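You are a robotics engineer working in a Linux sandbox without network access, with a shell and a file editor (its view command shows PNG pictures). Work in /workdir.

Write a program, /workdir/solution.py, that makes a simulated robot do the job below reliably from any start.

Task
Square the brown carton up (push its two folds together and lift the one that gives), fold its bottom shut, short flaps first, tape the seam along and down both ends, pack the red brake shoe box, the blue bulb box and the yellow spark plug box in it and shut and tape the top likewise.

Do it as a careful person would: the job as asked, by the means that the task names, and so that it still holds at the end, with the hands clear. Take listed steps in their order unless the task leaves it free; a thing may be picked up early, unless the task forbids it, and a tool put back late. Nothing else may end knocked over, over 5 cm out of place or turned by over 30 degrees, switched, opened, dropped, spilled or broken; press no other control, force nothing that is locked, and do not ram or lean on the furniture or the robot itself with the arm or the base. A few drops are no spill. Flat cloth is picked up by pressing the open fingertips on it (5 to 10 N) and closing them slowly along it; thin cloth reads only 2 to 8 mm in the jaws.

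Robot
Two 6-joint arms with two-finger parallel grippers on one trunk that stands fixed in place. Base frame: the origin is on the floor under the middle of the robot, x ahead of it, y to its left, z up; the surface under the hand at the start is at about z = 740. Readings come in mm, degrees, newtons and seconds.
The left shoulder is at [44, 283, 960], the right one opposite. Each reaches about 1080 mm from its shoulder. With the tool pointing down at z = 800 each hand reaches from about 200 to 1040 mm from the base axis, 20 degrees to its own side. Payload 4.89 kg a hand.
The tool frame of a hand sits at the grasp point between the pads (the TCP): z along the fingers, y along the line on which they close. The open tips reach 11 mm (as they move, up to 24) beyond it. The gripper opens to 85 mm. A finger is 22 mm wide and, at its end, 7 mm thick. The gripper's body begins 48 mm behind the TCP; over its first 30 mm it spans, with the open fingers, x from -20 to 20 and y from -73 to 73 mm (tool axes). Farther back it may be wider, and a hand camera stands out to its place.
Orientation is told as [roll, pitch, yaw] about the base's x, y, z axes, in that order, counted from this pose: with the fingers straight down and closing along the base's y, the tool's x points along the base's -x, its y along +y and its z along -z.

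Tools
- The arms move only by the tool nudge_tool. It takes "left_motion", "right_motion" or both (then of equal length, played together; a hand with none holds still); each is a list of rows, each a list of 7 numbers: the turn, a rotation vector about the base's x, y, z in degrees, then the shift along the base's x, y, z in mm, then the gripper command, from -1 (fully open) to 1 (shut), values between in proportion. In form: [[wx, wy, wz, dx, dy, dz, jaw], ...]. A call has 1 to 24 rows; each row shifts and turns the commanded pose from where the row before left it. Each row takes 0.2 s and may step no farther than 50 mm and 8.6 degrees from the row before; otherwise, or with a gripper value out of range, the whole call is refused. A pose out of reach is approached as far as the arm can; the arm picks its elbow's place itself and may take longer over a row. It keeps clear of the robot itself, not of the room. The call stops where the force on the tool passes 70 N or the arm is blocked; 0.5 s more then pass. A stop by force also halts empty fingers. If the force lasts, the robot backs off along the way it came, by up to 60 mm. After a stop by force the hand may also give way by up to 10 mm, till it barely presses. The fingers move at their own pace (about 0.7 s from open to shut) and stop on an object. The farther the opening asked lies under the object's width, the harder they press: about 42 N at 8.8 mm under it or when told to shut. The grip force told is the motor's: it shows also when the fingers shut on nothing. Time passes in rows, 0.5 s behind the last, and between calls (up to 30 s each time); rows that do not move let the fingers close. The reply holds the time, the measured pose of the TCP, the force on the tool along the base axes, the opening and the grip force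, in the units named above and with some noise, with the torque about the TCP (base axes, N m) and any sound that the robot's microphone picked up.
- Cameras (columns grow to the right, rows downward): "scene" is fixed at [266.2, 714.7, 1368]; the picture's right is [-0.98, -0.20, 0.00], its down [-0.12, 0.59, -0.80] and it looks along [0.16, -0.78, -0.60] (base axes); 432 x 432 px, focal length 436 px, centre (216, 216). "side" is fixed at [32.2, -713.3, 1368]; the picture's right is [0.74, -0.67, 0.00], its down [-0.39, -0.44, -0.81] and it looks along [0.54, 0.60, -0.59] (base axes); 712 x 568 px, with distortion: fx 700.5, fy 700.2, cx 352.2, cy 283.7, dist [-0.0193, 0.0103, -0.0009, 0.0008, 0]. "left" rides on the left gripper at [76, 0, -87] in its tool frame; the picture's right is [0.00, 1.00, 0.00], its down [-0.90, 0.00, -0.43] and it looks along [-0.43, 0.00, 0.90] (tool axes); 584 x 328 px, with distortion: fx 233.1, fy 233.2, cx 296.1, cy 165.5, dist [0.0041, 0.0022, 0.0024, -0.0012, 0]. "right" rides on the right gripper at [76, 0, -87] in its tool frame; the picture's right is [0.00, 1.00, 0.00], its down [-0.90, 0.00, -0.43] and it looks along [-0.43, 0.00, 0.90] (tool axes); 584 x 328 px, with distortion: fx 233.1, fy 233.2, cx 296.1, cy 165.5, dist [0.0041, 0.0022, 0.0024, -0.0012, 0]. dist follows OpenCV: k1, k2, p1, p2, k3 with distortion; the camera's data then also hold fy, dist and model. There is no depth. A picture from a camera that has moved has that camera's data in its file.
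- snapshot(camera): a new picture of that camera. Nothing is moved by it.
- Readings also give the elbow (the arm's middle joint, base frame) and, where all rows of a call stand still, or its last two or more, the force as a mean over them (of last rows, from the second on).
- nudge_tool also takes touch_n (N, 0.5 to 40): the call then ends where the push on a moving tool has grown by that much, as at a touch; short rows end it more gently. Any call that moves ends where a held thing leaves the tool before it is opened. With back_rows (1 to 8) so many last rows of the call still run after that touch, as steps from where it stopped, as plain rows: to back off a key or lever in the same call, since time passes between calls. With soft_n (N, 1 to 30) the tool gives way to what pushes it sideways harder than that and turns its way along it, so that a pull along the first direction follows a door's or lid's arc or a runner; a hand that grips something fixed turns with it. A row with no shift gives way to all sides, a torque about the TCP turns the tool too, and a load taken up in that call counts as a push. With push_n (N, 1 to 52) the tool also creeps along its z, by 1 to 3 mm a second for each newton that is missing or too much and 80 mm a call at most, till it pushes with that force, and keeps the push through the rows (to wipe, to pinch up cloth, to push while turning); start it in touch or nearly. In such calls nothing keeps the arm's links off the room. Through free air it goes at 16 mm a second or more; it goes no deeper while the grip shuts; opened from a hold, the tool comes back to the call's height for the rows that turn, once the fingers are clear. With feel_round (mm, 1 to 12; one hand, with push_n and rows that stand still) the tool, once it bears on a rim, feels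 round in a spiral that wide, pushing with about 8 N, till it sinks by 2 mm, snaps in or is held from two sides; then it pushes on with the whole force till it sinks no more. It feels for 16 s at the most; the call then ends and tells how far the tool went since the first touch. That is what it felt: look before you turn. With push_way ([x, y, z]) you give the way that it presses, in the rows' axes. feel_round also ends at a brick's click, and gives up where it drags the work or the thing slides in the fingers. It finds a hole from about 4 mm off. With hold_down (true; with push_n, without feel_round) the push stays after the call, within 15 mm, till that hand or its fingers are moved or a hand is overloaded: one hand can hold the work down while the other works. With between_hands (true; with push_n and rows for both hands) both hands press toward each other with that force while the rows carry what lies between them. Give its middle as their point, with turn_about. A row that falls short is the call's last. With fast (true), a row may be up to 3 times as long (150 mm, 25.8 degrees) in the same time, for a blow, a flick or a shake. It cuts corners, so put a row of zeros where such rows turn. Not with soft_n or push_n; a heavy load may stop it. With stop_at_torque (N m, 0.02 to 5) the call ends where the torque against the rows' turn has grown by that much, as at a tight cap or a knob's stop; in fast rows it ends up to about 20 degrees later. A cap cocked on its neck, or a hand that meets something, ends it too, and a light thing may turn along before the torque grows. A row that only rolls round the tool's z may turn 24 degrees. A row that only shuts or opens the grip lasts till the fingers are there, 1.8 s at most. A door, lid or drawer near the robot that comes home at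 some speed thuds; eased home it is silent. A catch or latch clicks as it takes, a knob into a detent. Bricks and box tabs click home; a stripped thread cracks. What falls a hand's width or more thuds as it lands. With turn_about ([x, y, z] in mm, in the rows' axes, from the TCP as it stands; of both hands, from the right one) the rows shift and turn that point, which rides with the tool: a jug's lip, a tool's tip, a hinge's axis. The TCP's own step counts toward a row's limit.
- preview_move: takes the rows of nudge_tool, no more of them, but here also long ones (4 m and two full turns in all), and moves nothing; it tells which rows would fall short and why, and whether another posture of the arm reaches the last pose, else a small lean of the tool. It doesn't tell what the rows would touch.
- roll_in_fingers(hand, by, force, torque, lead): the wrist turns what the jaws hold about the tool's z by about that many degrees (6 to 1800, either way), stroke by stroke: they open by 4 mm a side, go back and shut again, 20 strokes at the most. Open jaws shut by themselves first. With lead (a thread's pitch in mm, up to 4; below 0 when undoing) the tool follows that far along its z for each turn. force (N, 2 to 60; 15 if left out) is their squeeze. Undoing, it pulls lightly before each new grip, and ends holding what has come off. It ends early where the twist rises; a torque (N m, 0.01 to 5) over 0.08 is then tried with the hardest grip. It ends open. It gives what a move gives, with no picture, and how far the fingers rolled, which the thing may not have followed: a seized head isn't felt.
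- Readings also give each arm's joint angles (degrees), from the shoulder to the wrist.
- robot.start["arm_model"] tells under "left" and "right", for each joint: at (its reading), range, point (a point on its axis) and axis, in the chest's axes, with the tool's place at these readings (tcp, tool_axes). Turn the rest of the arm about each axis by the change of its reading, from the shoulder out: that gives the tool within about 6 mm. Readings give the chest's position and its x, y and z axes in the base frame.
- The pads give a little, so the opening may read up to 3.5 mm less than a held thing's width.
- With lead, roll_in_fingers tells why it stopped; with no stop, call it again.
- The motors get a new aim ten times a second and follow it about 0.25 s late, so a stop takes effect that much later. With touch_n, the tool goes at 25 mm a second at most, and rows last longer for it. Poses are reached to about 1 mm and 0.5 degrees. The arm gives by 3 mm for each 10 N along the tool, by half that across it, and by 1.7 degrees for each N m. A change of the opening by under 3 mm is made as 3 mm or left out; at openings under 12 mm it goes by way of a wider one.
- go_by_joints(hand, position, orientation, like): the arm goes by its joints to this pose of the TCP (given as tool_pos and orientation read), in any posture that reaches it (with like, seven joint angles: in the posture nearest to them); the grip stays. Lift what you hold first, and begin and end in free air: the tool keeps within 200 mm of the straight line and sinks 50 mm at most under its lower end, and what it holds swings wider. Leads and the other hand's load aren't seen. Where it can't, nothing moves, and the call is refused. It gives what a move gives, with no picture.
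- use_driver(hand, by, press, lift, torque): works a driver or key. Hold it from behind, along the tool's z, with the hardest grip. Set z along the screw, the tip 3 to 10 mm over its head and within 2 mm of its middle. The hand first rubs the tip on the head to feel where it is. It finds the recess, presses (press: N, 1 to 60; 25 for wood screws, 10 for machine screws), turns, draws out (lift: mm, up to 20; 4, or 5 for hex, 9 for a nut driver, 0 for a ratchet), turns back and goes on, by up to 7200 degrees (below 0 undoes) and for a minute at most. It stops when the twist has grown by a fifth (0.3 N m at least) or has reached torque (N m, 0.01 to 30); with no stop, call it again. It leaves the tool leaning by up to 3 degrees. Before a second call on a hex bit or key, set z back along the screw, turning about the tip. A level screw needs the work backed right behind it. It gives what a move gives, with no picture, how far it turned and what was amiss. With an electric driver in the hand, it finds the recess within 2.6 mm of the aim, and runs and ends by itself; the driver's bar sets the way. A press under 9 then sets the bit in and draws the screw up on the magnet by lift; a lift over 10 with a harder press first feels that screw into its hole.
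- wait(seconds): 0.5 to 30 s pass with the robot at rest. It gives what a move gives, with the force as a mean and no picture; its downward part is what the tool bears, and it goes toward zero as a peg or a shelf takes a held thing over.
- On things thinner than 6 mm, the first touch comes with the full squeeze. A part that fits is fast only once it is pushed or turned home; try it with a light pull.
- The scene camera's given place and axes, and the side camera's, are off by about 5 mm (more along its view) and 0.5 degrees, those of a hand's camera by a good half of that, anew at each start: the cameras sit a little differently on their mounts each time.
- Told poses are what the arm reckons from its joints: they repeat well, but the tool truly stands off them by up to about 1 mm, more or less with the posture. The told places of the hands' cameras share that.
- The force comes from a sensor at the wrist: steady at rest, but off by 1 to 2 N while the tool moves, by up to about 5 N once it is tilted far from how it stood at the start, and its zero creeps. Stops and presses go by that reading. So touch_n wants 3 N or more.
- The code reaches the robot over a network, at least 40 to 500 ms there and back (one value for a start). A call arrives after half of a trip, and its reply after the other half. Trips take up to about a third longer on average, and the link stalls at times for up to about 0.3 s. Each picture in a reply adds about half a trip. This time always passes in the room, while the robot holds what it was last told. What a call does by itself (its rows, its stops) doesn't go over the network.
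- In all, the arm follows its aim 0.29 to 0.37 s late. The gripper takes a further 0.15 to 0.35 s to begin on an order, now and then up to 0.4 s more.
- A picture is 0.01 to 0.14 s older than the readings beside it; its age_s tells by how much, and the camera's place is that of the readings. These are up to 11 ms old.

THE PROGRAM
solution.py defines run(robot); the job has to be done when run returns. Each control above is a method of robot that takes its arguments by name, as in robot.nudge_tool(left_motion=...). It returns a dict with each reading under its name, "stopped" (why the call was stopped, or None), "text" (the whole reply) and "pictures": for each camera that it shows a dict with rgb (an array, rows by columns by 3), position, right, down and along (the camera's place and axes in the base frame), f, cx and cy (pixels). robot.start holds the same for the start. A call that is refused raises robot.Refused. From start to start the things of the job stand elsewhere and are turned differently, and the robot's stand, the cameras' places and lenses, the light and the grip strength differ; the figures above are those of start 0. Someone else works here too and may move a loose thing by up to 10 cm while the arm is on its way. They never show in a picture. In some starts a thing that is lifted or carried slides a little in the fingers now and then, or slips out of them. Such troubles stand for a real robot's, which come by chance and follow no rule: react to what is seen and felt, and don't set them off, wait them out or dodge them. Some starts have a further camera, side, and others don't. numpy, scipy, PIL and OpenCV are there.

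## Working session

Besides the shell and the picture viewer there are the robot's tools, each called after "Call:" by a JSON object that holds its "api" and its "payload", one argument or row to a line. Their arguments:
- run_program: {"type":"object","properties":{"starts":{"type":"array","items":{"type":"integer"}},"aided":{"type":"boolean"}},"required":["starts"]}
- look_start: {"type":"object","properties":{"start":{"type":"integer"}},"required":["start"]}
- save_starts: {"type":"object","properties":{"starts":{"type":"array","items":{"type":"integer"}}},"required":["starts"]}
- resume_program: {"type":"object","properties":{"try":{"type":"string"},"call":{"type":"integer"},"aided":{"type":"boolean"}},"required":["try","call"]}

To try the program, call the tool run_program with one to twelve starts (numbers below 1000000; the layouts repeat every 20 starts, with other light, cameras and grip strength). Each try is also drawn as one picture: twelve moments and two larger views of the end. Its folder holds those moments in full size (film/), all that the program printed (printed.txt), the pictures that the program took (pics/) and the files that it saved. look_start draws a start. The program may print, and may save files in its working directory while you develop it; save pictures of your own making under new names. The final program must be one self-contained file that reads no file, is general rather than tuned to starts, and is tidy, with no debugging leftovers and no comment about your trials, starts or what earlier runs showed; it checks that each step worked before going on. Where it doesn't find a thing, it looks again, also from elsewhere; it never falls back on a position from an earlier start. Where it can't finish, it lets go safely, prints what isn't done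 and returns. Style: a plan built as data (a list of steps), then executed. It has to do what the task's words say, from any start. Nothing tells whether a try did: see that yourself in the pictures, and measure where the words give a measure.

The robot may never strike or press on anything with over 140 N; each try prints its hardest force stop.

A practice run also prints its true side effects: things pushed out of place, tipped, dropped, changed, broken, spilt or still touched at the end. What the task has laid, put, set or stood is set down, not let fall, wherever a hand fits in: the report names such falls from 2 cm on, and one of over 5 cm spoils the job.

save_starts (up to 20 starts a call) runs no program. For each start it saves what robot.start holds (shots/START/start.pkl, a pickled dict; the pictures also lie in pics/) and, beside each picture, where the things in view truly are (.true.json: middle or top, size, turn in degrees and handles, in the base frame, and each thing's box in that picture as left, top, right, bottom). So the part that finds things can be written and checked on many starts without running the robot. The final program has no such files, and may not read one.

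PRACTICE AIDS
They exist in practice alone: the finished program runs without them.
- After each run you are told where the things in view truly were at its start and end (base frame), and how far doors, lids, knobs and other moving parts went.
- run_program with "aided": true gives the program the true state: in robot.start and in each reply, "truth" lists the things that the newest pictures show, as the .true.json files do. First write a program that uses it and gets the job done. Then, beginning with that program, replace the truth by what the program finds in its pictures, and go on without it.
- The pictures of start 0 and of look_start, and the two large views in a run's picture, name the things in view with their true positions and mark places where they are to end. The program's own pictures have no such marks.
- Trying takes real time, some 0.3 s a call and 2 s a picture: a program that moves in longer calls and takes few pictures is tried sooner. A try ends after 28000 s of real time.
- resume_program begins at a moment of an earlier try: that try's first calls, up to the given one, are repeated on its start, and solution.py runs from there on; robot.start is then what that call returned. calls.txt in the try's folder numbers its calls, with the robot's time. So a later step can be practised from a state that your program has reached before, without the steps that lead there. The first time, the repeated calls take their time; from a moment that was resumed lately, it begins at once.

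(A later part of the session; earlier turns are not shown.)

```bash
cd /workdir; ls dev; wc -l dev/*.py; ls runs/063_start59 | head -80; cat runs/063_start59/log.txt | head -150
```

```text
aid.py
aid2.py
bak1
build.sh
core.py
crop.py
dry.py
e_over.py
e_tape.py
geo.py
job.py
layouts.pkl
ld.py
lib.py
lib0.py
mk.sh
mont.py
motion.py
paths.py
places.py
seen.pkl
sight.py
stats.py
t_box.py
t_cal.py
t_carton.py
t_hold.py
t_map.py
t_place.py
t_see.py
t_sur.py
t_things.py
tab.py
things.py
truth.pkl
worlds.pkl
x1.py
x2.py
x3.py
    41 dev/aid.py
   139 dev/aid2.py
   231 dev/core.py
    11 dev/crop.py
    82 dev/dry.py
    31 dev/e_over.py
    15 dev/e_tape.py
    39 dev/geo.py
   573 dev/job.py
    22 dev/ld.py
   117 dev/lib.py
    34 dev/lib0.py
    13 dev/mont.py
   210 dev/motion.py
    65 dev/paths.py
   200 dev/places.py
   211 dev/sight.py
    33 dev/stats.py
    11 dev/t_box.py
    13 dev/t_cal.py
    33 dev/t_carton.py
    23 dev/t_hold.py
    10 dev/t_map.py
    15 dev/t_place.py
    32 dev/t_see.py
    12 dev/t_sur.py
    23 dev/t_things.py
    12 dev/tab.py
   477 dev/things.py
    31 dev/x1.py
    16 dev/x2.py
    17 dev/x3.py
  2792 total
c003l.json
c003l.png
c004r.json
c004r.png
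c007l.json
c007l.png
c008r.json
c008r.png
c013l.json
c013l.png
c014r.json
c014r.png
c017l.json
c017l.png
c018r.json
c018r.png
c022l.json
c022l.png
c023r.json
c023r.png
c040l.json
c040l.png
c041r.json
c041r.png
c064l.json
c064l.png
c065r.json
c065r.png
c067r.json
c067r.png
c069r.json
c069r.png
c072r.json
c072r.png
c074r.json
c074r.png
calls.txt
film
film.png
log.txt
pics
printed.txt
s0.json
s0.png
s1.json
s1.png
solution.py
state1.txt
state2.txt
t105.json
t105.png
t50.json
t50.png
t79.json
t79.png
t85.json
t85.png
t91.json
t91.png
t98.json
t98.png
text.txt
[0 0s] == 0 look over the table wall 0 {}
[18 38s]   fit carton (3,0,[0,0,0,0,0,0,0,0]) (371, -129, -81) q0.96 n39001 err [-0.4, -1.8] 0.2
[18 38s]   fit tape gun (0,) (392, -620, 7) q0.84 n8945 err [-1.1, 1.8] 0.9
[18 38s]   fit red box (18.0,False) (384, 266, 20) q0.61 n2985 err [-2.1, 1.7] -1.2
[18 38s]   fit red box (0,False) (382, 275, 19) q0.59 n2696 err [-3.6, 10.7] -1.8
[18 38s]   fit blue box (18.0,False) (411, 180, 18) q0.63 n2666 err [-1.3, 1.7] 0.7
[18 38s]   fit blue box (0,False) (409, 187, 18) q0.49 n2199 err [-2.6, 9.3] 0.5
[18 38s]   fit yellow box (18.0,False) (436, 97, 14) q0.61 n3754 err [-1.2, -0.4] -0.3
[18 38s]   fit yellow box (0,False) (435, 100, 13) q0.38 n2562 err [-2.1, 2.5] -0.6
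[18 38s]   fit leaflet () (828, -230, -13) q0.67 n36416 
[19 38s] s0 [371.0, -127.0, 742.0] -81.0 0  
[19 38s] == 1 square the carton up wall 118 {'nudge_tool': 44, 'snapshot': 37}
[23 68s]   fit carton (3,0,[0,0,0,0,0,0,0,0]) (372, -129, -81) q0.90 n9759 err [0.6, -1.6] -0.0
[28 77s]    OFF {'left': [14.7, 2.3], 'right': [14.7, 2.3]} {'left': [41.0, 27.0, 0.0, 121.0, 146.0, 91.0, -40.0], 'right': [-21.0, 13.0, 0.0, 147.0, 161.0, 92.0, -121.0]} None
[28 77s] squeeze [47.8, 47.9]
[41 112s]   fit carton (90,-90,[0,0,0,0,0,0,0,0]) (551, -216, 0) q0.68 n14998 err [26.6, -1.2] 85.2
[41 112s]   fit carton (3,0,[0,0,0,0,0,0,0,0]) (501, -139, -88) q0.83 n15010 err [-16.9, 1.4] -3.3
[42 112s] s1 [518.0, -140.0, 742.0] -85.0 0  bw152 lw28 rw28 bbf0 lbf0 rbf0 fbf0 btf0 ltf0 rtf0
[42 112s] == 2 stand it bottom up wall 268 {'nudge_tool': 133, 'snapshot': 62, 'wait': 8}
[42 112s] carry (551, -216, 0) -90 -> (533, -247, -87) 0 -15.0 room [-23.1]
[50 154s]    OFF {'right': [0.0, 0.0]} {'right': [8.0, 52.0, 0.0, 46.0, 77.0, 96.0, -164.0]} stopped in row 6 (right hand): the force on the tool passed its limit at 80 N (the readings are from after the stop); the commanded pose is now the measured one
[50 154s] TROUBLE stand (0,) a move was stopped: stopped in row 6 (right hand): the force on the tool passed its limit at 80 N (the readings are from after the stop); the commanded pose is now the measured one
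[51 154s] t50 [518.0, -140.0, 742.0] -85.0 0  bw152 lw28 rw28 bbf0 lbf0 rbf0 btf0 ltf0 rtf0 ftf0
[53 157s]   touch left 0.0 [0.2, 0.0, -0.1] 
[54 160s]   touch right 0.0 [-0.6, -0.5, -0.4] 
[54 160s] carry (551, -216, 0) -90 -> (533, -247, -87) 0 -15.0 room [-23.1]
[65 185s]   fit carton (90,-90,[0,0,0,0,0,0,0,0]) (516, -217, 9) q0.44 n10114 err [-8.5, -2.0] -85.7
[74 205s]   fit carton (90,-90,[0,0,0,0,0,0,0,0]) (505, -273, -176) q0.58 n17044 err [-19.3, -58.9] 89.4
[79 222s]    OFF {'left': [0.0, 0.0]} {'left': [65.0, 38.0, 0.0, 97.0, 159.0, 112.0, 67.0]} a pose was out of reach
[79 222s] TROUBLE stand (0,) a move was stopped: a pose was out of reach
[80 222s] t79 [518.0, -140.0, 742.0] -85.0 0  bw152 lw28 rw28 bbf0 lbf0 rbf0 fbf0 btf0 ltf0 rtf0 ftf0
[82 225s]   touch left 16.5 [1.4, -0.3, -2.2] a pose was out of reach
[83 226s]   touch right 0.0 [-0.1, 0.3, -0.1] 
[83 226s] carry (505, -273, 4) -90 -> (533, -247, -87) 0 -30.0 room [-23.3]
[85 230s]    OFF {'left': [0.0, 0.0]} {'left': [65.0, 38.0, 0.0, 97.0, 159.0, 112.0, 67.0]} a pose was out of reach
[85 230s] TROUBLE stand (0,) a move was stopped: a pose was out of reach
[86 230s] t85 [518.0, -140.0, 742.0] -85.0 0  bw152 lw28 rw28 bbf0 lbf0 rbf0 fbf0 btf0 ltf0 rtf0 ftf0
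[88 233s]   touch left 18.3 [1.4, -0.3, -2.1] a pose was out of reach
[89 234s]   touch right 0.0 [0.2, 0.1, -0.1] 
[89 234s] carry (505, -273, 4) -90 -> (533, -247, -87) 0 -30.0 room [-23.3]
[91 238s]    OFF {'left': [0.0, 0.0]} {'left': [65.0, 38.0, 0.0, 97.0, 159.0, 112.0, 67.0]} a pose was out of reach
[91 238s] TROUBLE stand (0,) a move was stopped: a pose was out of reach
[92 238s] t91 [518.0, -140.0, 742.0] -85.0 0  bw152 lw28 rw28 bbf0 lbf0 rbf0 fbf0 btf0 ltf0 rtf0 ftf0
[94 241s]   touch left 18.3 [1.5, -0.1, -2.0] a pose was out of reach
[95 242s]   touch right 0.0 [-0.1, 0.4, -0.3] 
[95 242s] carry (505, -273, 4) -90 -> (533, -247, -87) 0 -30.0 room [-23.3]
[98 247s]    OFF {'left': [0.0, 0.0]} {'left': [65.0, 38.0, 0.0, 97.0, 159.0, 112.0, 67.0]} a pose was out of reach
[98 247s] TROUBLE stand (0,) a move was stopped: a pose was out of reach
[99 247s] t98 [518.0, -140.0, 742.0] -85.0 0  bw152 lw28 rw28 bbf0 lbf0 rbf0 fbf0 btf0 ltf0 rtf0 ftf0
[101 249s]   touch left 18.3 [1.4, -0.1, -2.1] a pose was out of reach
[102 250s]   touch right 0.0 [0.0, 0.2, -0.1] 
[102 250s] carry (505, -273, 4) -90 -> (533, -247, -87) 0 -30.0 room [-23.3]
[105 256s]    OFF {'left': [0.0, 0.0]} {'left': [65.0, 38.0, 0.0, 97.0, 159.0, 112.0, 67.0]} a pose was out of reach
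[105 256s] TROUBLE stand (0,) a move was stopped: a pose was out of reach
[106 256s] t105 [518.0, -140.0, 742.0] -85.0 0  bw152 lw28 rw28 bbf0 lbf0 rbf0 fbf0 btf0 ltf0 rtf0 ftf0
[108 258s]   touch left 18.3 [1.4, -0.2, -2.1] a pose was out of reach
[109 259s]   touch right 0.0 [-0.1, 0.7, -0.1] 
[109 259s] GAVE UP at 2
```

```bash
cd /workdir; cat dev/job.py
```

```text
# ---------------------------------------------------------------- the job

ROLLER_PUSH, DRAGGING_PUSH, HOLDING_PUSH = 7.0, 12.0, 24.0
CLEAR_HEIGHT = TABLE + 215
TRIES = 6


def survey_views(hand):
    side, y = (1, 130) if hand == 'left' else (-1, -440)
    return [view(vec(380, y, 1270), (350, y, TABLE), -X),
            view(vec(520, y - side * 40, 1200), (480, y - side * 160, TABLE), side * Y),
            view(vec(440, y - side * 110, 1200), (500, y - side * 40, TABLE), -side * Y),
            view(vec(420, y, 1270), (760, y, TABLE), -X)]


class Job(Arms):
    """The steps of the plan. Each raises Trouble where it did not work out, and may then be tried again."""

    def __init__(self, robot):
        super().__init__(robot)
        self.blocks['shelf'] = Block(pose((890, 0, 1475)), (200, 1000, 100))
        self.mounts, self.tints = {h: np.eye(4) for h in HANDS}, {}
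        self.carton, self.gun, self.boxes = Carton(), Gun(), {hue: Box(hue) for hue in BOX_SIZES}
        self.held = {}
        self.turning = self.closing = self.way = None

    def attempt(self, step, *details):
        """Run a step once. Returns what went wrong, or None."""
        try:
            step(self, *details)
        except (Trouble, self.robot.Refused) as trouble:
            return str(trouble)
        return None

    def do(self, name, step, *details):
        """Run a step till it works, letting go after each failure. False if it never does."""
        for _ in range(TRIES):
            trouble = self.attempt(step, *details)
            if trouble is None:
                return True
            print('Could not %s: %s.' % (name, trouble))
            if all(self.attempt(Job.let_go) for _ in range(2)):
                return False
        return False

    def let_go(self):
        """Ease off whatever the hands press on, lift them clear, and put back what they hold."""
        self.wait()
        self.aim = {h: self.pose(h) for h in HANDS}
        pressing = [h for h in HANDS if np.linalg.norm(self.force(h)) > 12 and h not in self.holding_down]
        if len(pressing) == 2:
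            self.run({h: shifted(self.aim[h], -15 * Z) for h in HANDS}, step=3, touch_n=4)
        if pressing:
            self.run({h: shifted(self.aim[h], 22 * unit(self.force(h))) for h in pressing}, step=5)
        for hand in sorted(HANDS, key=lambda h: h not in self.held):
            thing = self.held.get(hand)
            if thing and not self.holds(thing):
                thing.place = flat_pose(*(self.aim[hand] @ inv(thing.hold))[:2, 3], yaw_of(thing.place))
                self.forget(thing)
            self.lift(hand, max(CLEAR_HEIGHT, TABLE + self.carton.corners()[:, 2].max() + 20))
            if hand in self.held:
                self.put_back(thing)

    def rest(self):
        self.go(REST)

    # ------------------------------------------------------------ looking

    def snapshot(self, hand):
        return {**self.robot.snapshot(camera=hand)['pictures'][hand], 'hidden': self.in_front(hand)}

    def in_front(self, hand):
        """The hand and what it holds hide a part of its camera's picture."""
        parts, thing = hand_parts(self.width(hand)), self.held.get(hand)
        if thing:
            parts += [place(inv(thing.body @ thing.hold), points) for _, points in thing.parts]
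        return [place(self.pose(hand), points) for points in parts]

    def look(self, hands):
        return [Picture(self.snapshot(h), self.tints[h], self.mounts[h]) for h in hands]

    def survey(self):
        """Look over the table from several sides, check the cameras against each other, and find the things."""
        shots = {h: [] for h in HANDS}
        for views in zip(*map(survey_views, HANDS)):
            self.go(dict(zip(HANDS, views)))
            for h in HANDS:
                shots[h].append(self.snapshot(h))
        self.tints = {h: table_colour(np.vstack([shot['rgb'] for shot in shots[h]])) for h in HANDS}
        pictures = [Picture(shot, self.tints[h], self.mounts[h]) for h in HANDS for shot in shots[h]]
        calibrate(pictures, list(self.mounts.values()))
        for thing in (self.carton, self.gun, *self.boxes.values()):
            if not thing.spot(pictures):
                self.search(thing)
            self.blocks[thing.name] = thing
        self.carton.tell_sides(pictures)
        ground = self.blocks['ground'] = Ground(pictures, self.carton, self.gun)
        self.blocks['shelf'] = Block(pose((ground.back - 100, 0, 1475)), (200, 1000, 100))
        leaflet = Thing('leaflet', LEAFLET, 'white', (1e4, 3e5), 0.3, 90)
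        if leaflet.spot(pictures):
            self.blocks['leaflet'] = Block(leaflet.place @ LEAFLET_FOOT @ pose((10, 0, 149)), (10, 210, 149))

    def search(self, thing):
        """Look for a thing all over the table with the free hands."""
        for hand in HANDS[::-1] if thing.hand == 'right' else HANDS:
            if hand in self.held or hand in self.holding_down:
                continue
            pictures = []
            for T in survey_views(hand):
                self.go({hand: T})
                pictures += self.look([hand])
            if thing.spot(pictures, within=np.inf):
                return
        raise Trouble('the %s was not found' % thing.name)

    def close_in(self, thing, hovers, shapes=None):
        """Take hands to their poses over a thing and look at it from there; follow it if it has been moved."""
        for _ in range(4):
            goals, before = hovers(), thing.place
            self.go(goals)
            if not thing.spot(self.look(HANDS if thing is self.carton else goals), shapes=shapes):
                self.search(thing)
            elif np.max(np.divide(apart(before, thing.place), (8, 4))) < 1:
                return
        raise Trouble('the %s does not stay put' % thing.name)

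    def over(self, hand, frame, height):
        """A pose for a picture from over a frame, with the hand turned as suits the arm."""
        views = [[view(place(frame, (x, y, height)), frame[:3, 3], heading(a))]
                 for x, y in ((0, 0), (-70, 0), (70, 0), (0, 70), (0, -70)) for a in range(0, 360, 45)]
        return views[self.easiest(hand, views)][0]

    def clutter(self):
        return {name: block for name, block in self.blocks.items() if block is not self.carton}

    # ------------------------------------------------------------ handling

    def reach(self, goals, newtons=7.0):
        """Go through these poses, expecting to feel less than that force."""
        if not self.run(goals, step=5, touch_n=newtons):
            raise Trouble('something was in the way')

    def squeeze(self, hands, goals, axis):
        """Take two hands toward each other; the force that each of them then feels."""
        self.wait()
        before = [self.force(h) for h in hands]
        self.move(by_hand(hands, goals), step=5)
        return [abs((self.force(h) - f) @ axis) for h, f in zip(hands, before)]

    def holds(self, thing):
        return abs(self.width(thing.hand) - thing.width) < 5 and self.read[thing.hand + '_finger_force'] > 2.5

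    def catch(self, thing, grip, lightly):
        """Go down on a thing from just over it, and shut the fingers."""
        self.move({thing.hand: backed(grip, 45)})
        if self.touch(thing.hand, grip, 9, 5) > 6:
            raise Trouble('something was in the way')
        self.grip(thing.hand, thing.width - 3 if lightly else thing.squeeze)
        if not self.holds(thing):
            self.grip(thing.hand, thing.width + 25)
            raise Trouble('the %s was not caught' % thing.name)

    def take(self, thing):
        hand = thing.hand

        def grip(at):
            return at @ thing.body @ thing.grip

        def hover():
            twins = thing.twins(thing.place)
            thing.place = twins[self.easiest(hand, [[backed(grip(T), 100)] for T in twins])]
            self.jaw[hand] = thing.opening
            return {hand: backed(grip(thing.place), 100)}

        self.close_in(thing, hover)
        # In a light grip it swings to the better hold by its own weight.
        self.catch(thing, grip(thing.place), lightly=apart(thing.grip, thing.best_hold)[1] > 1)
        thing.hold = pose((inv(thing.place @ thing.body) @ self.aim[hand])[:3, 3], thing.best_hold[:3, :3])
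        thing.home = thing.place if thing.home is None else thing.home
        self.held[hand], self.load[hand] = self.blocks.pop(thing.name), riding(thing.spheres, thing.hold)
        self.move({hand: thing.way_up()[1:4]}, step=15)
        if self.jaw[hand] != thing.squeeze:
            self.grip(hand, thing.squeeze)
        self.move({hand: thing.way_up()[4:]}, step=15)
        self.check_hold(thing)

    def check_hold(self, thing):
        if not self.holds(thing):
            raise Trouble('the %s has slipped out of the fingers' % thing.name)
        if thing is self.gun:
            hold = seen_hold(self.look([thing.hand])[0], self.pose(thing.hand))
            error = place(hold @ inv(thing.hold), ROLLER) - ROLLER
            in_pads = (np.abs(hold - GUN_HOLD)[:3, 3] < (45, 1, 12)).all() and apart(hold, GUN_HOLD)[1] < 35
            if in_pads and np.linalg.norm(error / (12, 1, 6)) > 1:
                thing.hold = hold

    def forget(self, thing):
        """The thing is no longer in the hand."""
        self.load[thing.hand], self.blocks[thing.name] = NO_LOAD, self.held.pop(thing.hand)

    def set_down(self, thing, goal, opening):
        """Lower a held thing till it rests, at about this pose of the tool, and open the fingers."""
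        self.touch(thing.hand, shifted(goal, -12 * Z), 3.5, 3)
        if not self.holds(thing):
            raise Trouble('the %s has slipped out of the fingers' % thing.name)
        self.forget(thing)
        self.grip(thing.hand, opening)

    def put_back(self, thing):
        """Lay a thing where it was taken from; if it has turned in the fingers, the table turns it back."""
        hand, thing.place = thing.hand, thing.home
        self.go({hand: thing.way_up()[-1]})
        self.check_hold(thing)
        self.move({hand: [shifted(T, 10 * Z) for T in thing.way_up()[::-1]]}, step=15)
        self.set_down(thing, thing.way_up()[0], thing.opening)
        self.move({hand: backed(self.aim[hand], 100)}, step=20)
        thing.home = None
        thing.spot(self.look([hand]))

    # ------------------------------------------------------------ the carton

    def drag(self, goal):
        """Slide the flat carton to a place, with two fingertips pressed on its upper long wall."""
        carton = self.carton
        presses = [pose(carton.middle() + vec(30, 0, tip_length(WIDE)), rot(Z, a) @ DOWN) for a in (-90, 90)]
        ways = np.array([[carton.place @ T, goal @ T] for T in presses])
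        rooms = {h: least_room({h: (ways, hand_spheres(WIDE))}, {}) for h in HANDS}
        hand = max(HANDS, key=lambda h: rooms[h].max())
        start, stop = ways[np.argmax(rooms[hand])]
        self.jaw[hand] = WIDE
        self.go({hand: shifted(start, 45 * Z)})
        self.touch(hand, start)
        self.move({hand: [self.aim[hand]] * 6}, push_n=DRAGGING_PUSH)
        self.shift(hand, (stop - start)[:3, 3], step=5, push_n=DRAGGING_PUSH)
        carton.place, self.aim[hand] = goal, self.pose(hand)
        self.shift(hand, 100 * Z, step=20)

    def push_folds(self):
        """Push the two folds together, lift the one that gives, and bend it over till the creases have set."""
        carton, ground = self.carton, self.blocks['ground']
        goal, mirrored = squaring_place(carton.place, ground, self.clutter())
        hands = HANDS[::-1] if mirrored else HANDS
        low, rising = hands
        roomier = dragging_place(carton.place, mirrored, ground)
        if roomier is not None:
            self.drag(roomier)

        def hands_at(angles):
            return lifting_hands(carton.place, goal, angles, mirrored)

        def spread(up):
            return by_hand(hands, [shifted(beside_fold(T, ground)[0], up * Z) for T in hands_at([FLAT])[0]])

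        self.jaw = {low: 60.0, rising: 50.0}
        self.close_in(carton, lambda: spread(60))
        self.move(spread(35))
        self.reach(spread(0))
        self.move(by_hand(hands, hands_at([FLAT]) @ pose((OVERLAP + 6) * X)), step=10)
        if min(self.squeeze(hands, hands_at([FLAT]), carton.place[:3, 0])) < 15:
            raise Trouble('the folds were not caught')
        self.move(by_hand(hands, hands_at([*np.arange(6, 61, 2), *np.arange(62, 95, 1.5)])))
        away = shifted(backed(self.aim[low], 60), -25 * goal[:3, 0])
        self.move({low: [away, shifted(away, 200 * Z)]})
        self.move({rising: hands_at(np.arange(95, 138, 2))[:, 1]})
        self.wait(3.5)
        self.move({rising: hands_at(np.arange(134, 100, -4))[:, 1]})
        self.shift(rising, 15 * goal[:3, 0] + 20 * Z, step=5)
        self.shift(rising, 50 * goal[:3, 0] + 60 * Z, step=15)
        self.turning = carton.place = goal @ pose(8 * X, rot(Z, 180 * mirrored))
        carton.reshape(90, 90 if mirrored else -90, carton.folds)

    def square(self):
        carton = self.carton
        if carton.lean != 90:
            self.push_folds()
        self.go({'left': self.over('left', carton.place, 430)})
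        pictures = self.look(HANDS)
        if not carton.spot(pictures, shapes=[carton.shape, (FLAT, 0, carton.folds)]):
            self.search(carton)
        if carton.lean != 90:
            carton.tell_sides(pictures)
            raise Trouble('the carton has not stayed square')
        self.closing = closing_place(self.turning, self.blocks['ground'], self.clutter())

    def well_placed(self):
        """Whether the carton stands at its place, or near it with room enough."""
        off = np.max(np.divide(apart(self.carton.place, self.closing), (6, 2.5)))
        tests = closing_tests(self.blocks['ground'], self.clutter())
        return off < 1 or off < 8 and min(test(self.carton.place[None])[0] for test in tests) > 2

    def displaced(self):
        return apart(self.carton.place, self.closing)[0] > 25 and not self.well_placed()

    def meet_carton(self, hovers):
        """Take hands to their poses over the carton, and check that it still stands at its place."""
        self.close_in(self.carton, hovers)
        if self.displaced():
            raise Trouble('the carton has been moved')

    def stand(self, end):
        """Turn the carton, a quarter at a time, till it stands at its place with this end up."""
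        carton = self.carton

        def best_tilt(start, goal, roll, quarter):
            tilts = np.arange(-45, 46, 15) - quarter / 2
            rooms = [carrying_room(start, goal[None], roll, quarter, t, carton.folds, self.clutter())[0] for t in tilts]
            return max(zip(np.minimum(rooms, ENOUGH) - np.abs(tilts + quarter / 2) / 10, tilts))

        for _ in range(6):
            to_go = wrap(ROLL_WITH_END_UP[end] - carton.roll)
            if not to_go and self.well_placed():
                return
            plans = []
            for quarters in ([[-90, -90], [90, 90]] if abs(to_go) > 90 else [[to_go]]):
                for rolls in (quarters, quarters + [0], [0] + quarters, [0] + quarters + [0]):
                    for between in (self.turning, self.closing):
                        stops = [carton.place] + [between] * (len(rolls) - 1) + [self.closing]
                        legs = [(a, b, carton.roll + sum(rolls[:i]), q)
                                for i, (a, b, q) in enumerate(zip(stops, stops[1:], rolls))]
                        rooms, tilts = zip(*[best_tilt(*leg) for leg in legs])
                        plans.append((min(*rooms, 15) - 3 * len(legs), stops[1], rolls[0], tilts[0]))
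            self.carry(*max(plans, key=lambda plan: plan[0])[1:])
        raise Trouble('the carton does not stand at its place')

    def carry(self, goal, quarter, tilt):
        """Clamp the carton by its end walls, roll it by `quarter` on its way to the goal, and set it down."""
        carton = self.carton
        before, after = (middle_height(carton.roll + q, carton.folds) for q in (0, quarter))
        self.jaw = {h: 70.0 for h in HANDS}
        self.close_in(carton, lambda: by_hand(HANDS, carton.place @ clamp_hover(before, tilt)))
        self.move(by_hand(HANDS, carton.place @ clamp_hands(before, tilt, 15)), step=15)
        forces = self.squeeze(HANDS, carton.place @ clamp_hands(before, tilt, -8), carton.place[:3, 0])
        if min(forces) < 10:
            raise Trouble('the carton was not caught')
        self.move(by_hand(HANDS, carrying_hands(carton.place, goal, carton.roll, quarter, tilt, carton.folds,
                                                np.linspace(0, 1, 16))), step=20)
        clamped = min(abs(self.force(h) @ goal[:3, 0]) for h in HANDS) > 10
        shapes = [(90, wrap(carton.roll + q), carton.folds) for q in ([quarter] if clamped else [quarter, 0])]
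        carton.place = goal
        carton.reshape(*shapes[0])
        self.move(by_hand(HANDS, [goal @ clamp_hands(after, tilt + quarter, g) for g in (-8, 5)]), step=4)
        self.move(by_hand(HANDS, goal @ clamp_hover(after, tilt + quarter)), step=20)
        if not carton.spot(self.look(HANDS), shapes=shapes):
            raise Trouble('the carton is not where it was set down')

    def fold(self, end, kind):
        """Fold two facing flaps in, and hold them till their creases have set."""
        carton, rest = self.carton, RESTS_AT[end, kind]
        self.stand(end)
        hands = folding_hands(carton.place, end, kind, self.clutter())
        first, second = hands

        def hands_at(angles, gap_mm=0.0, up=0.0, which=HANDS):
            poses = by_hand(hands, [carton.rim(end) @ pose(up * Z) @ flap_hands(kind, a, gap_mm) for a in angles])
            return {h: poses[h] for h in which}

        def push(which, start, stop):
            if not start:
                self.move(hands_at([0], 20, 30, which))
                self.reach(hands_at([0], 20, 0, which))
            self.reach(hands_at(np.linspace(start, stop, 12), which=which), 25)

        self.jaw = {h: 50.0 for h in HANDS}
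        self.meet_carton(lambda: {h: T[0] for h, T in hands_at([0], 20, 60).items()})
        if (end, kind) == (TOP, LONG_FLAPS):
            # The short flaps stand proud here, and a long flap would jam against their edges.
            self.jaw[second] = WIDE
            self.move({second: [carton.rim(end) @ keeping_hand(up) for up in (125, 50)]}, step=25)
            self.reach({second: carton.rim(end) @ keeping_hand(-10)}, 12)
            push([first], 0, COVERING)
            self.move({second: carton.rim(end) @ keeping_hand(125)}, step=25)
            self.jaw[second] = 50.0
            self.move(hands_at([0], 20, 60, [second]))
            push([second], 0, COVERING)
            push(hands, COVERING, PUSHED_TO[end, kind])
        else:
            push(hands, 0, PUSHED_TO[end, kind])
        self.wait(5)
        self.move(hands_at(np.linspace(PUSHED_TO[end, kind], rest - 30, 9)), step=20)
        self.move(hands_at([rest - 30], 10, 80))
        carton.reshape(*carton.folded((end, kind), rest))
        shapes = [carton.shape] + [carton.folded((end, kind, side), 0) for side in (0, 1)]
        if not carton.spot(self.look(HANDS), shapes=shapes) or carton.folds[end, kind].min() < rest:
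            raise Trouble('a flap is not folded in')

    # ------------------------------------------------------------ the tape

    def recover_gun(self):
        """After a fall, see to it that the gun lies on its plate again, about where it was taken from."""
        gun = self.gun
        for _ in range(4):
            self.close_in(gun, lambda: {'right': self.over('right', gun.place @ pose(70 * X), 330)})
            if gun.posture == ON_PLATE and np.max(np.divide(apart(gun.place, gun.home), (90, 25))) < 1:
                return
            self.fetch_gun()
        raise Trouble('the gun does not lie as it should')

    def fetch_gun(self):
        """Bring the gun home hanging in a light grip, in which it swings as it is drawn up and laid down."""
        gun = self.gun
        ways = np.array([gun.fetching(*choice) for choice in ((0, 0), (25, 0), (0, 180))])
        tall = {name: block for name, block in self.blocks.items() if name in ('carton', 'leaflet', 'shelf')}
        room = least_room({'right': (ways[:, :, None], hand_spheres(gun.width))}, tall).min(1)
        grip, hanging, *laying = ways[np.argmax(np.minimum(room, 20))]
        self.jaw['right'] = gun.width + 30
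        self.go({'right': backed(grip, 110)})
        self.catch(gun, grip, lightly=True)
        self.load['right'] = HANGING_SPHERES
        del self.blocks[gun.name]
        try:
            self.move({'right': [shifted(grip, 120 * Z), hanging]}, step=15)
            self.go({'right': shifted(laying[0], 90 * Z)})
            gun.place = gun.home
            self.move({'right': shifted(laying[0], 45 * Z)}, step=15)
            self.touch('right', shifted(laying[0], -20 * Z), 3.5, 3)
            self.move({'right': laying}, step=12)
        finally:
            self.load['right'], self.blocks[gun.name] = NO_LOAD, gun
        self.grip('right', gun.width + 14)
        self.move({'right': backed(self.aim['right'], 110)}, step=15)
        gun.reshape(ON_PLATE)

    def hold_flaps(self, rim, hold, angles):
        """Press both long flaps shut, and the carton on the table, with two fingertips of the left hand."""
        for angle in angles:
            T, self.jaw['left'] = holding_hand(*hold, angle)
            self.move({'left': rim @ T}, step=10)
        self.hold_down('left', HOLDING_PUSH)
        if apart(self.aim['left'], rim @ T)[0] > 12:
            raise Trouble('the flaps are not under the fingers')

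    def roll(self, rim, start, stop, way, lean):
        """Press the roller on and roll it along with an even push; yields each place that it gets to."""
        def roller(point, depth):
            return rim @ gun_at(*(point + depth * vec(*way)), lean) @ self.gun.hold

        def lacking():
            return ROLLER_PUSH + (self.force('right') - unloaded) @ rim[:3, :3] @ vec(way[0], 0, way[1])

        self.move({'right': roller(start, -16)}, step=20)
        self.wait()
        unloaded, opening, self.sounds = self.force('right'), self.width('right'), ''
        depth = 24 - self.touch('right', roller(start, 24), 3.5, 3)
        if depth > 22:
            raise Trouble('the roller did not meet the carton')
        self.move({'right': roller(start, depth)})
        give = 1.0 if way[0] else 0.33
        for _ in range(6):
            if abs(lacking()) > 1.2 and self.width('right') < opening + 0.5:
                depth += give * np.clip(lacking(), -4, 4)
                self.move({'right': roller(start, depth)})
        for point in np.linspace(start, stop, int(np.linalg.norm(np.subtract(stop, start)) / 20) + 2)[1:]:
            self.move({'right': roller(point, depth)}, step=6)
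            depth += np.clip(lacking() / 7, -1.5, 1.5)
            if np.linalg.norm(point - start) > 45 + 45 * self.sounds.count('rip'):
                self.move({'right': roller(point, -14)}, step=6)
                raise Trouble('no tape is heard coming off the roll')
            yield point + depth * vec(*way)

    def tape(self, end):
        """Lay one strip up the first end, along the seam and down the second end."""
        carton, gun = self.carton, self.gun

        def guide(stops):
            self.move({'right': [rim @ gun_at(*stop) @ gun.hold for stop in stops]}, step=15, turn=5)
            self.check_hold(gun)

        self.stand(end)
        if gun.home is not None:
            self.recover_gun()
        sprung, shut = carton.folded((end, LONG_FLAPS), RESTS_AT[end, LONG_FLAPS]), carton.folded(end, 90)
        carton.maybe = [sprung, shut]
        self.jaw['left'] = WIDE
        self.meet_carton(lambda: {'left': carton.rim(end) @ shifted(holding_hand(*FIRST_HOLD, 45)[0], 60 * Z)})
        self.hold_flaps(carton.rim(end), FIRST_HOLD, (45, 55, 64, 73, 82, 91))
        self.close_in(carton, lambda: {'right': self.over('right', carton.rim(end), 280)}, [shut])
        carton.reshape(*sprung)
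        rim = carton.rim(end)
        self.take(gun)
        self.travel('right', rim @ gun_at(*GUN_ARRIVES) @ gun.hold)
        self.check_hold(gun)
        if apart(gun.hold, GUN_HOLD)[1] > 8:
            raise Trouble('the gun has turned in the fingers')
        list(self.roll(rim, *FIRST_END))
        guide(ROUND_FIRST_EDGE)
        seam = self.roll(rim, *SEAM)
        next(along for along, _ in seam if along > FIRST_HOLD_UNTIL - 5)
        carton.reshape(*shut)
        self.shift('left', 25 * Z, step=10)
        self.move({'left': shifted(backed(self.aim['left'], 120), -60 * rim[:3, 1])})
        next(along for along, _ in seam if along > SECOND_HOLD_FROM - 5)
        T, self.jaw['left'] = holding_hand(*SECOND_HOLD)
        self.travel('left', rim @ shifted(T, 50 * Z))
        self.hold_flaps(rim, SECOND_HOLD, [90])
        rim = shifted(rim, (list(seam)[-1][1] - ON_SEAM) * Z)
        guide(ROUND_SECOND_EDGE)
        list(self.roll(rim, *SECOND_END))
        guide(GUN_LEAVES)
        self.shift('left', 60 * Z, step=15)
        self.put_back(gun)
        self.check_tape(end)

    def check_tape(self, end):
        """Look at the seam from over both ends."""
        carton = self.carton
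        hands = folding_hands(carton.place, end, SHORT_FLAPS, self.clutter())
        self.jaw = {h: WIDE for h in HANDS}
        self.go(by_hand(hands, carton.rim(end) @ pose(60 * Z) @ flap_hands(SHORT_FLAPS, 0, 20)))
        pictures = self.look(HANDS)
        if not carton.spot(pictures, shapes=[carton.shape]) or min(carton.tape_seen(end, pictures)) < 0.7:
            raise Trouble('the tape does not cover the seam and both ends')
        carton.maybe = []

    # ------------------------------------------------------------ the boxes

    def pack(self, hue):
        box, carton = self.boxes[hue], self.carton

        def hands():
            return carton.place @ packing_hands(hue, box.size, self.way)

        def inside():
            return carton.distance(box.place[:3, 3] + 30 * Z) < -15

        def seen_inside():
            self.go({'left': hands()[0]})
            return box.spot(self.look(['left']), 100, [(2 * CARD, side) for side in (False, True)]) and inside()

        if self.way is None:
            self.way = max(range(4), key=lambda way: packing_room(carton.place[None], way, self.clutter()))
        if not (inside() and seen_inside()):
            if self.displaced():
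                self.stand(TOP)
            self.take(box)
            self.meet_carton(lambda: {'left': hands()[0]})
            self.check_hold(box)
            above, between_flaps, over, down = hands()
            self.reach({'left': [between_flaps, over, shifted(down, 16 * Z)]}, 10)
            self.set_down(box, down, box.width + 8)
            self.move({'left': [over, between_flaps, above]}, step=20)
            body = carton.place @ packed_pose(hue, box.size, self.way)
            box.place = flat_pose(*body[:2, 3], yaw_of(body))
            if not seen_inside():
                raise Trouble('the %s is not in the carton' % box.name)
        del self.blocks[box.name]


PLAN = [('look over the table', Job.survey),
        ('square the carton up', Job.square),
        ('stand it bottom up', Job.stand, BOTTOM),
        ('fold the short bottom flaps', Job.fold, BOTTOM, SHORT_FLAPS),
        ('fold the long bottom flaps', Job.fold, BOTTOM, LONG_FLAPS),
        ('tape the bottom', Job.tape, BOTTOM),
        ('stand it upright', Job.stand, TOP),
        ('pack the red brake shoe box', Job.pack, 'red'),
        ('pack the blue bulb box', Job.pack, 'blue'),
        ('pack the yellow spark plug box', Job.pack, 'yellow'),
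        ('fold the short top flaps', Job.fold, TOP, SHORT_FLAPS),
        ('fold the long top flaps', Job.fold, TOP, LONG_FLAPS),
        ('tape the top', Job.tape, TOP),
        ('take the hands away', Job.rest)]


def run(robot):
    job = Job(robot)
    for number, entry in enumerate(PLAN):
        if not job.do(*entry):
            print('Not done: %s.' % '; '.join(name for name, *_ in PLAN[number:-1]))
            job.attempt(Job.rest)
            return
    print('The carton is packed, shut and taped.')
```

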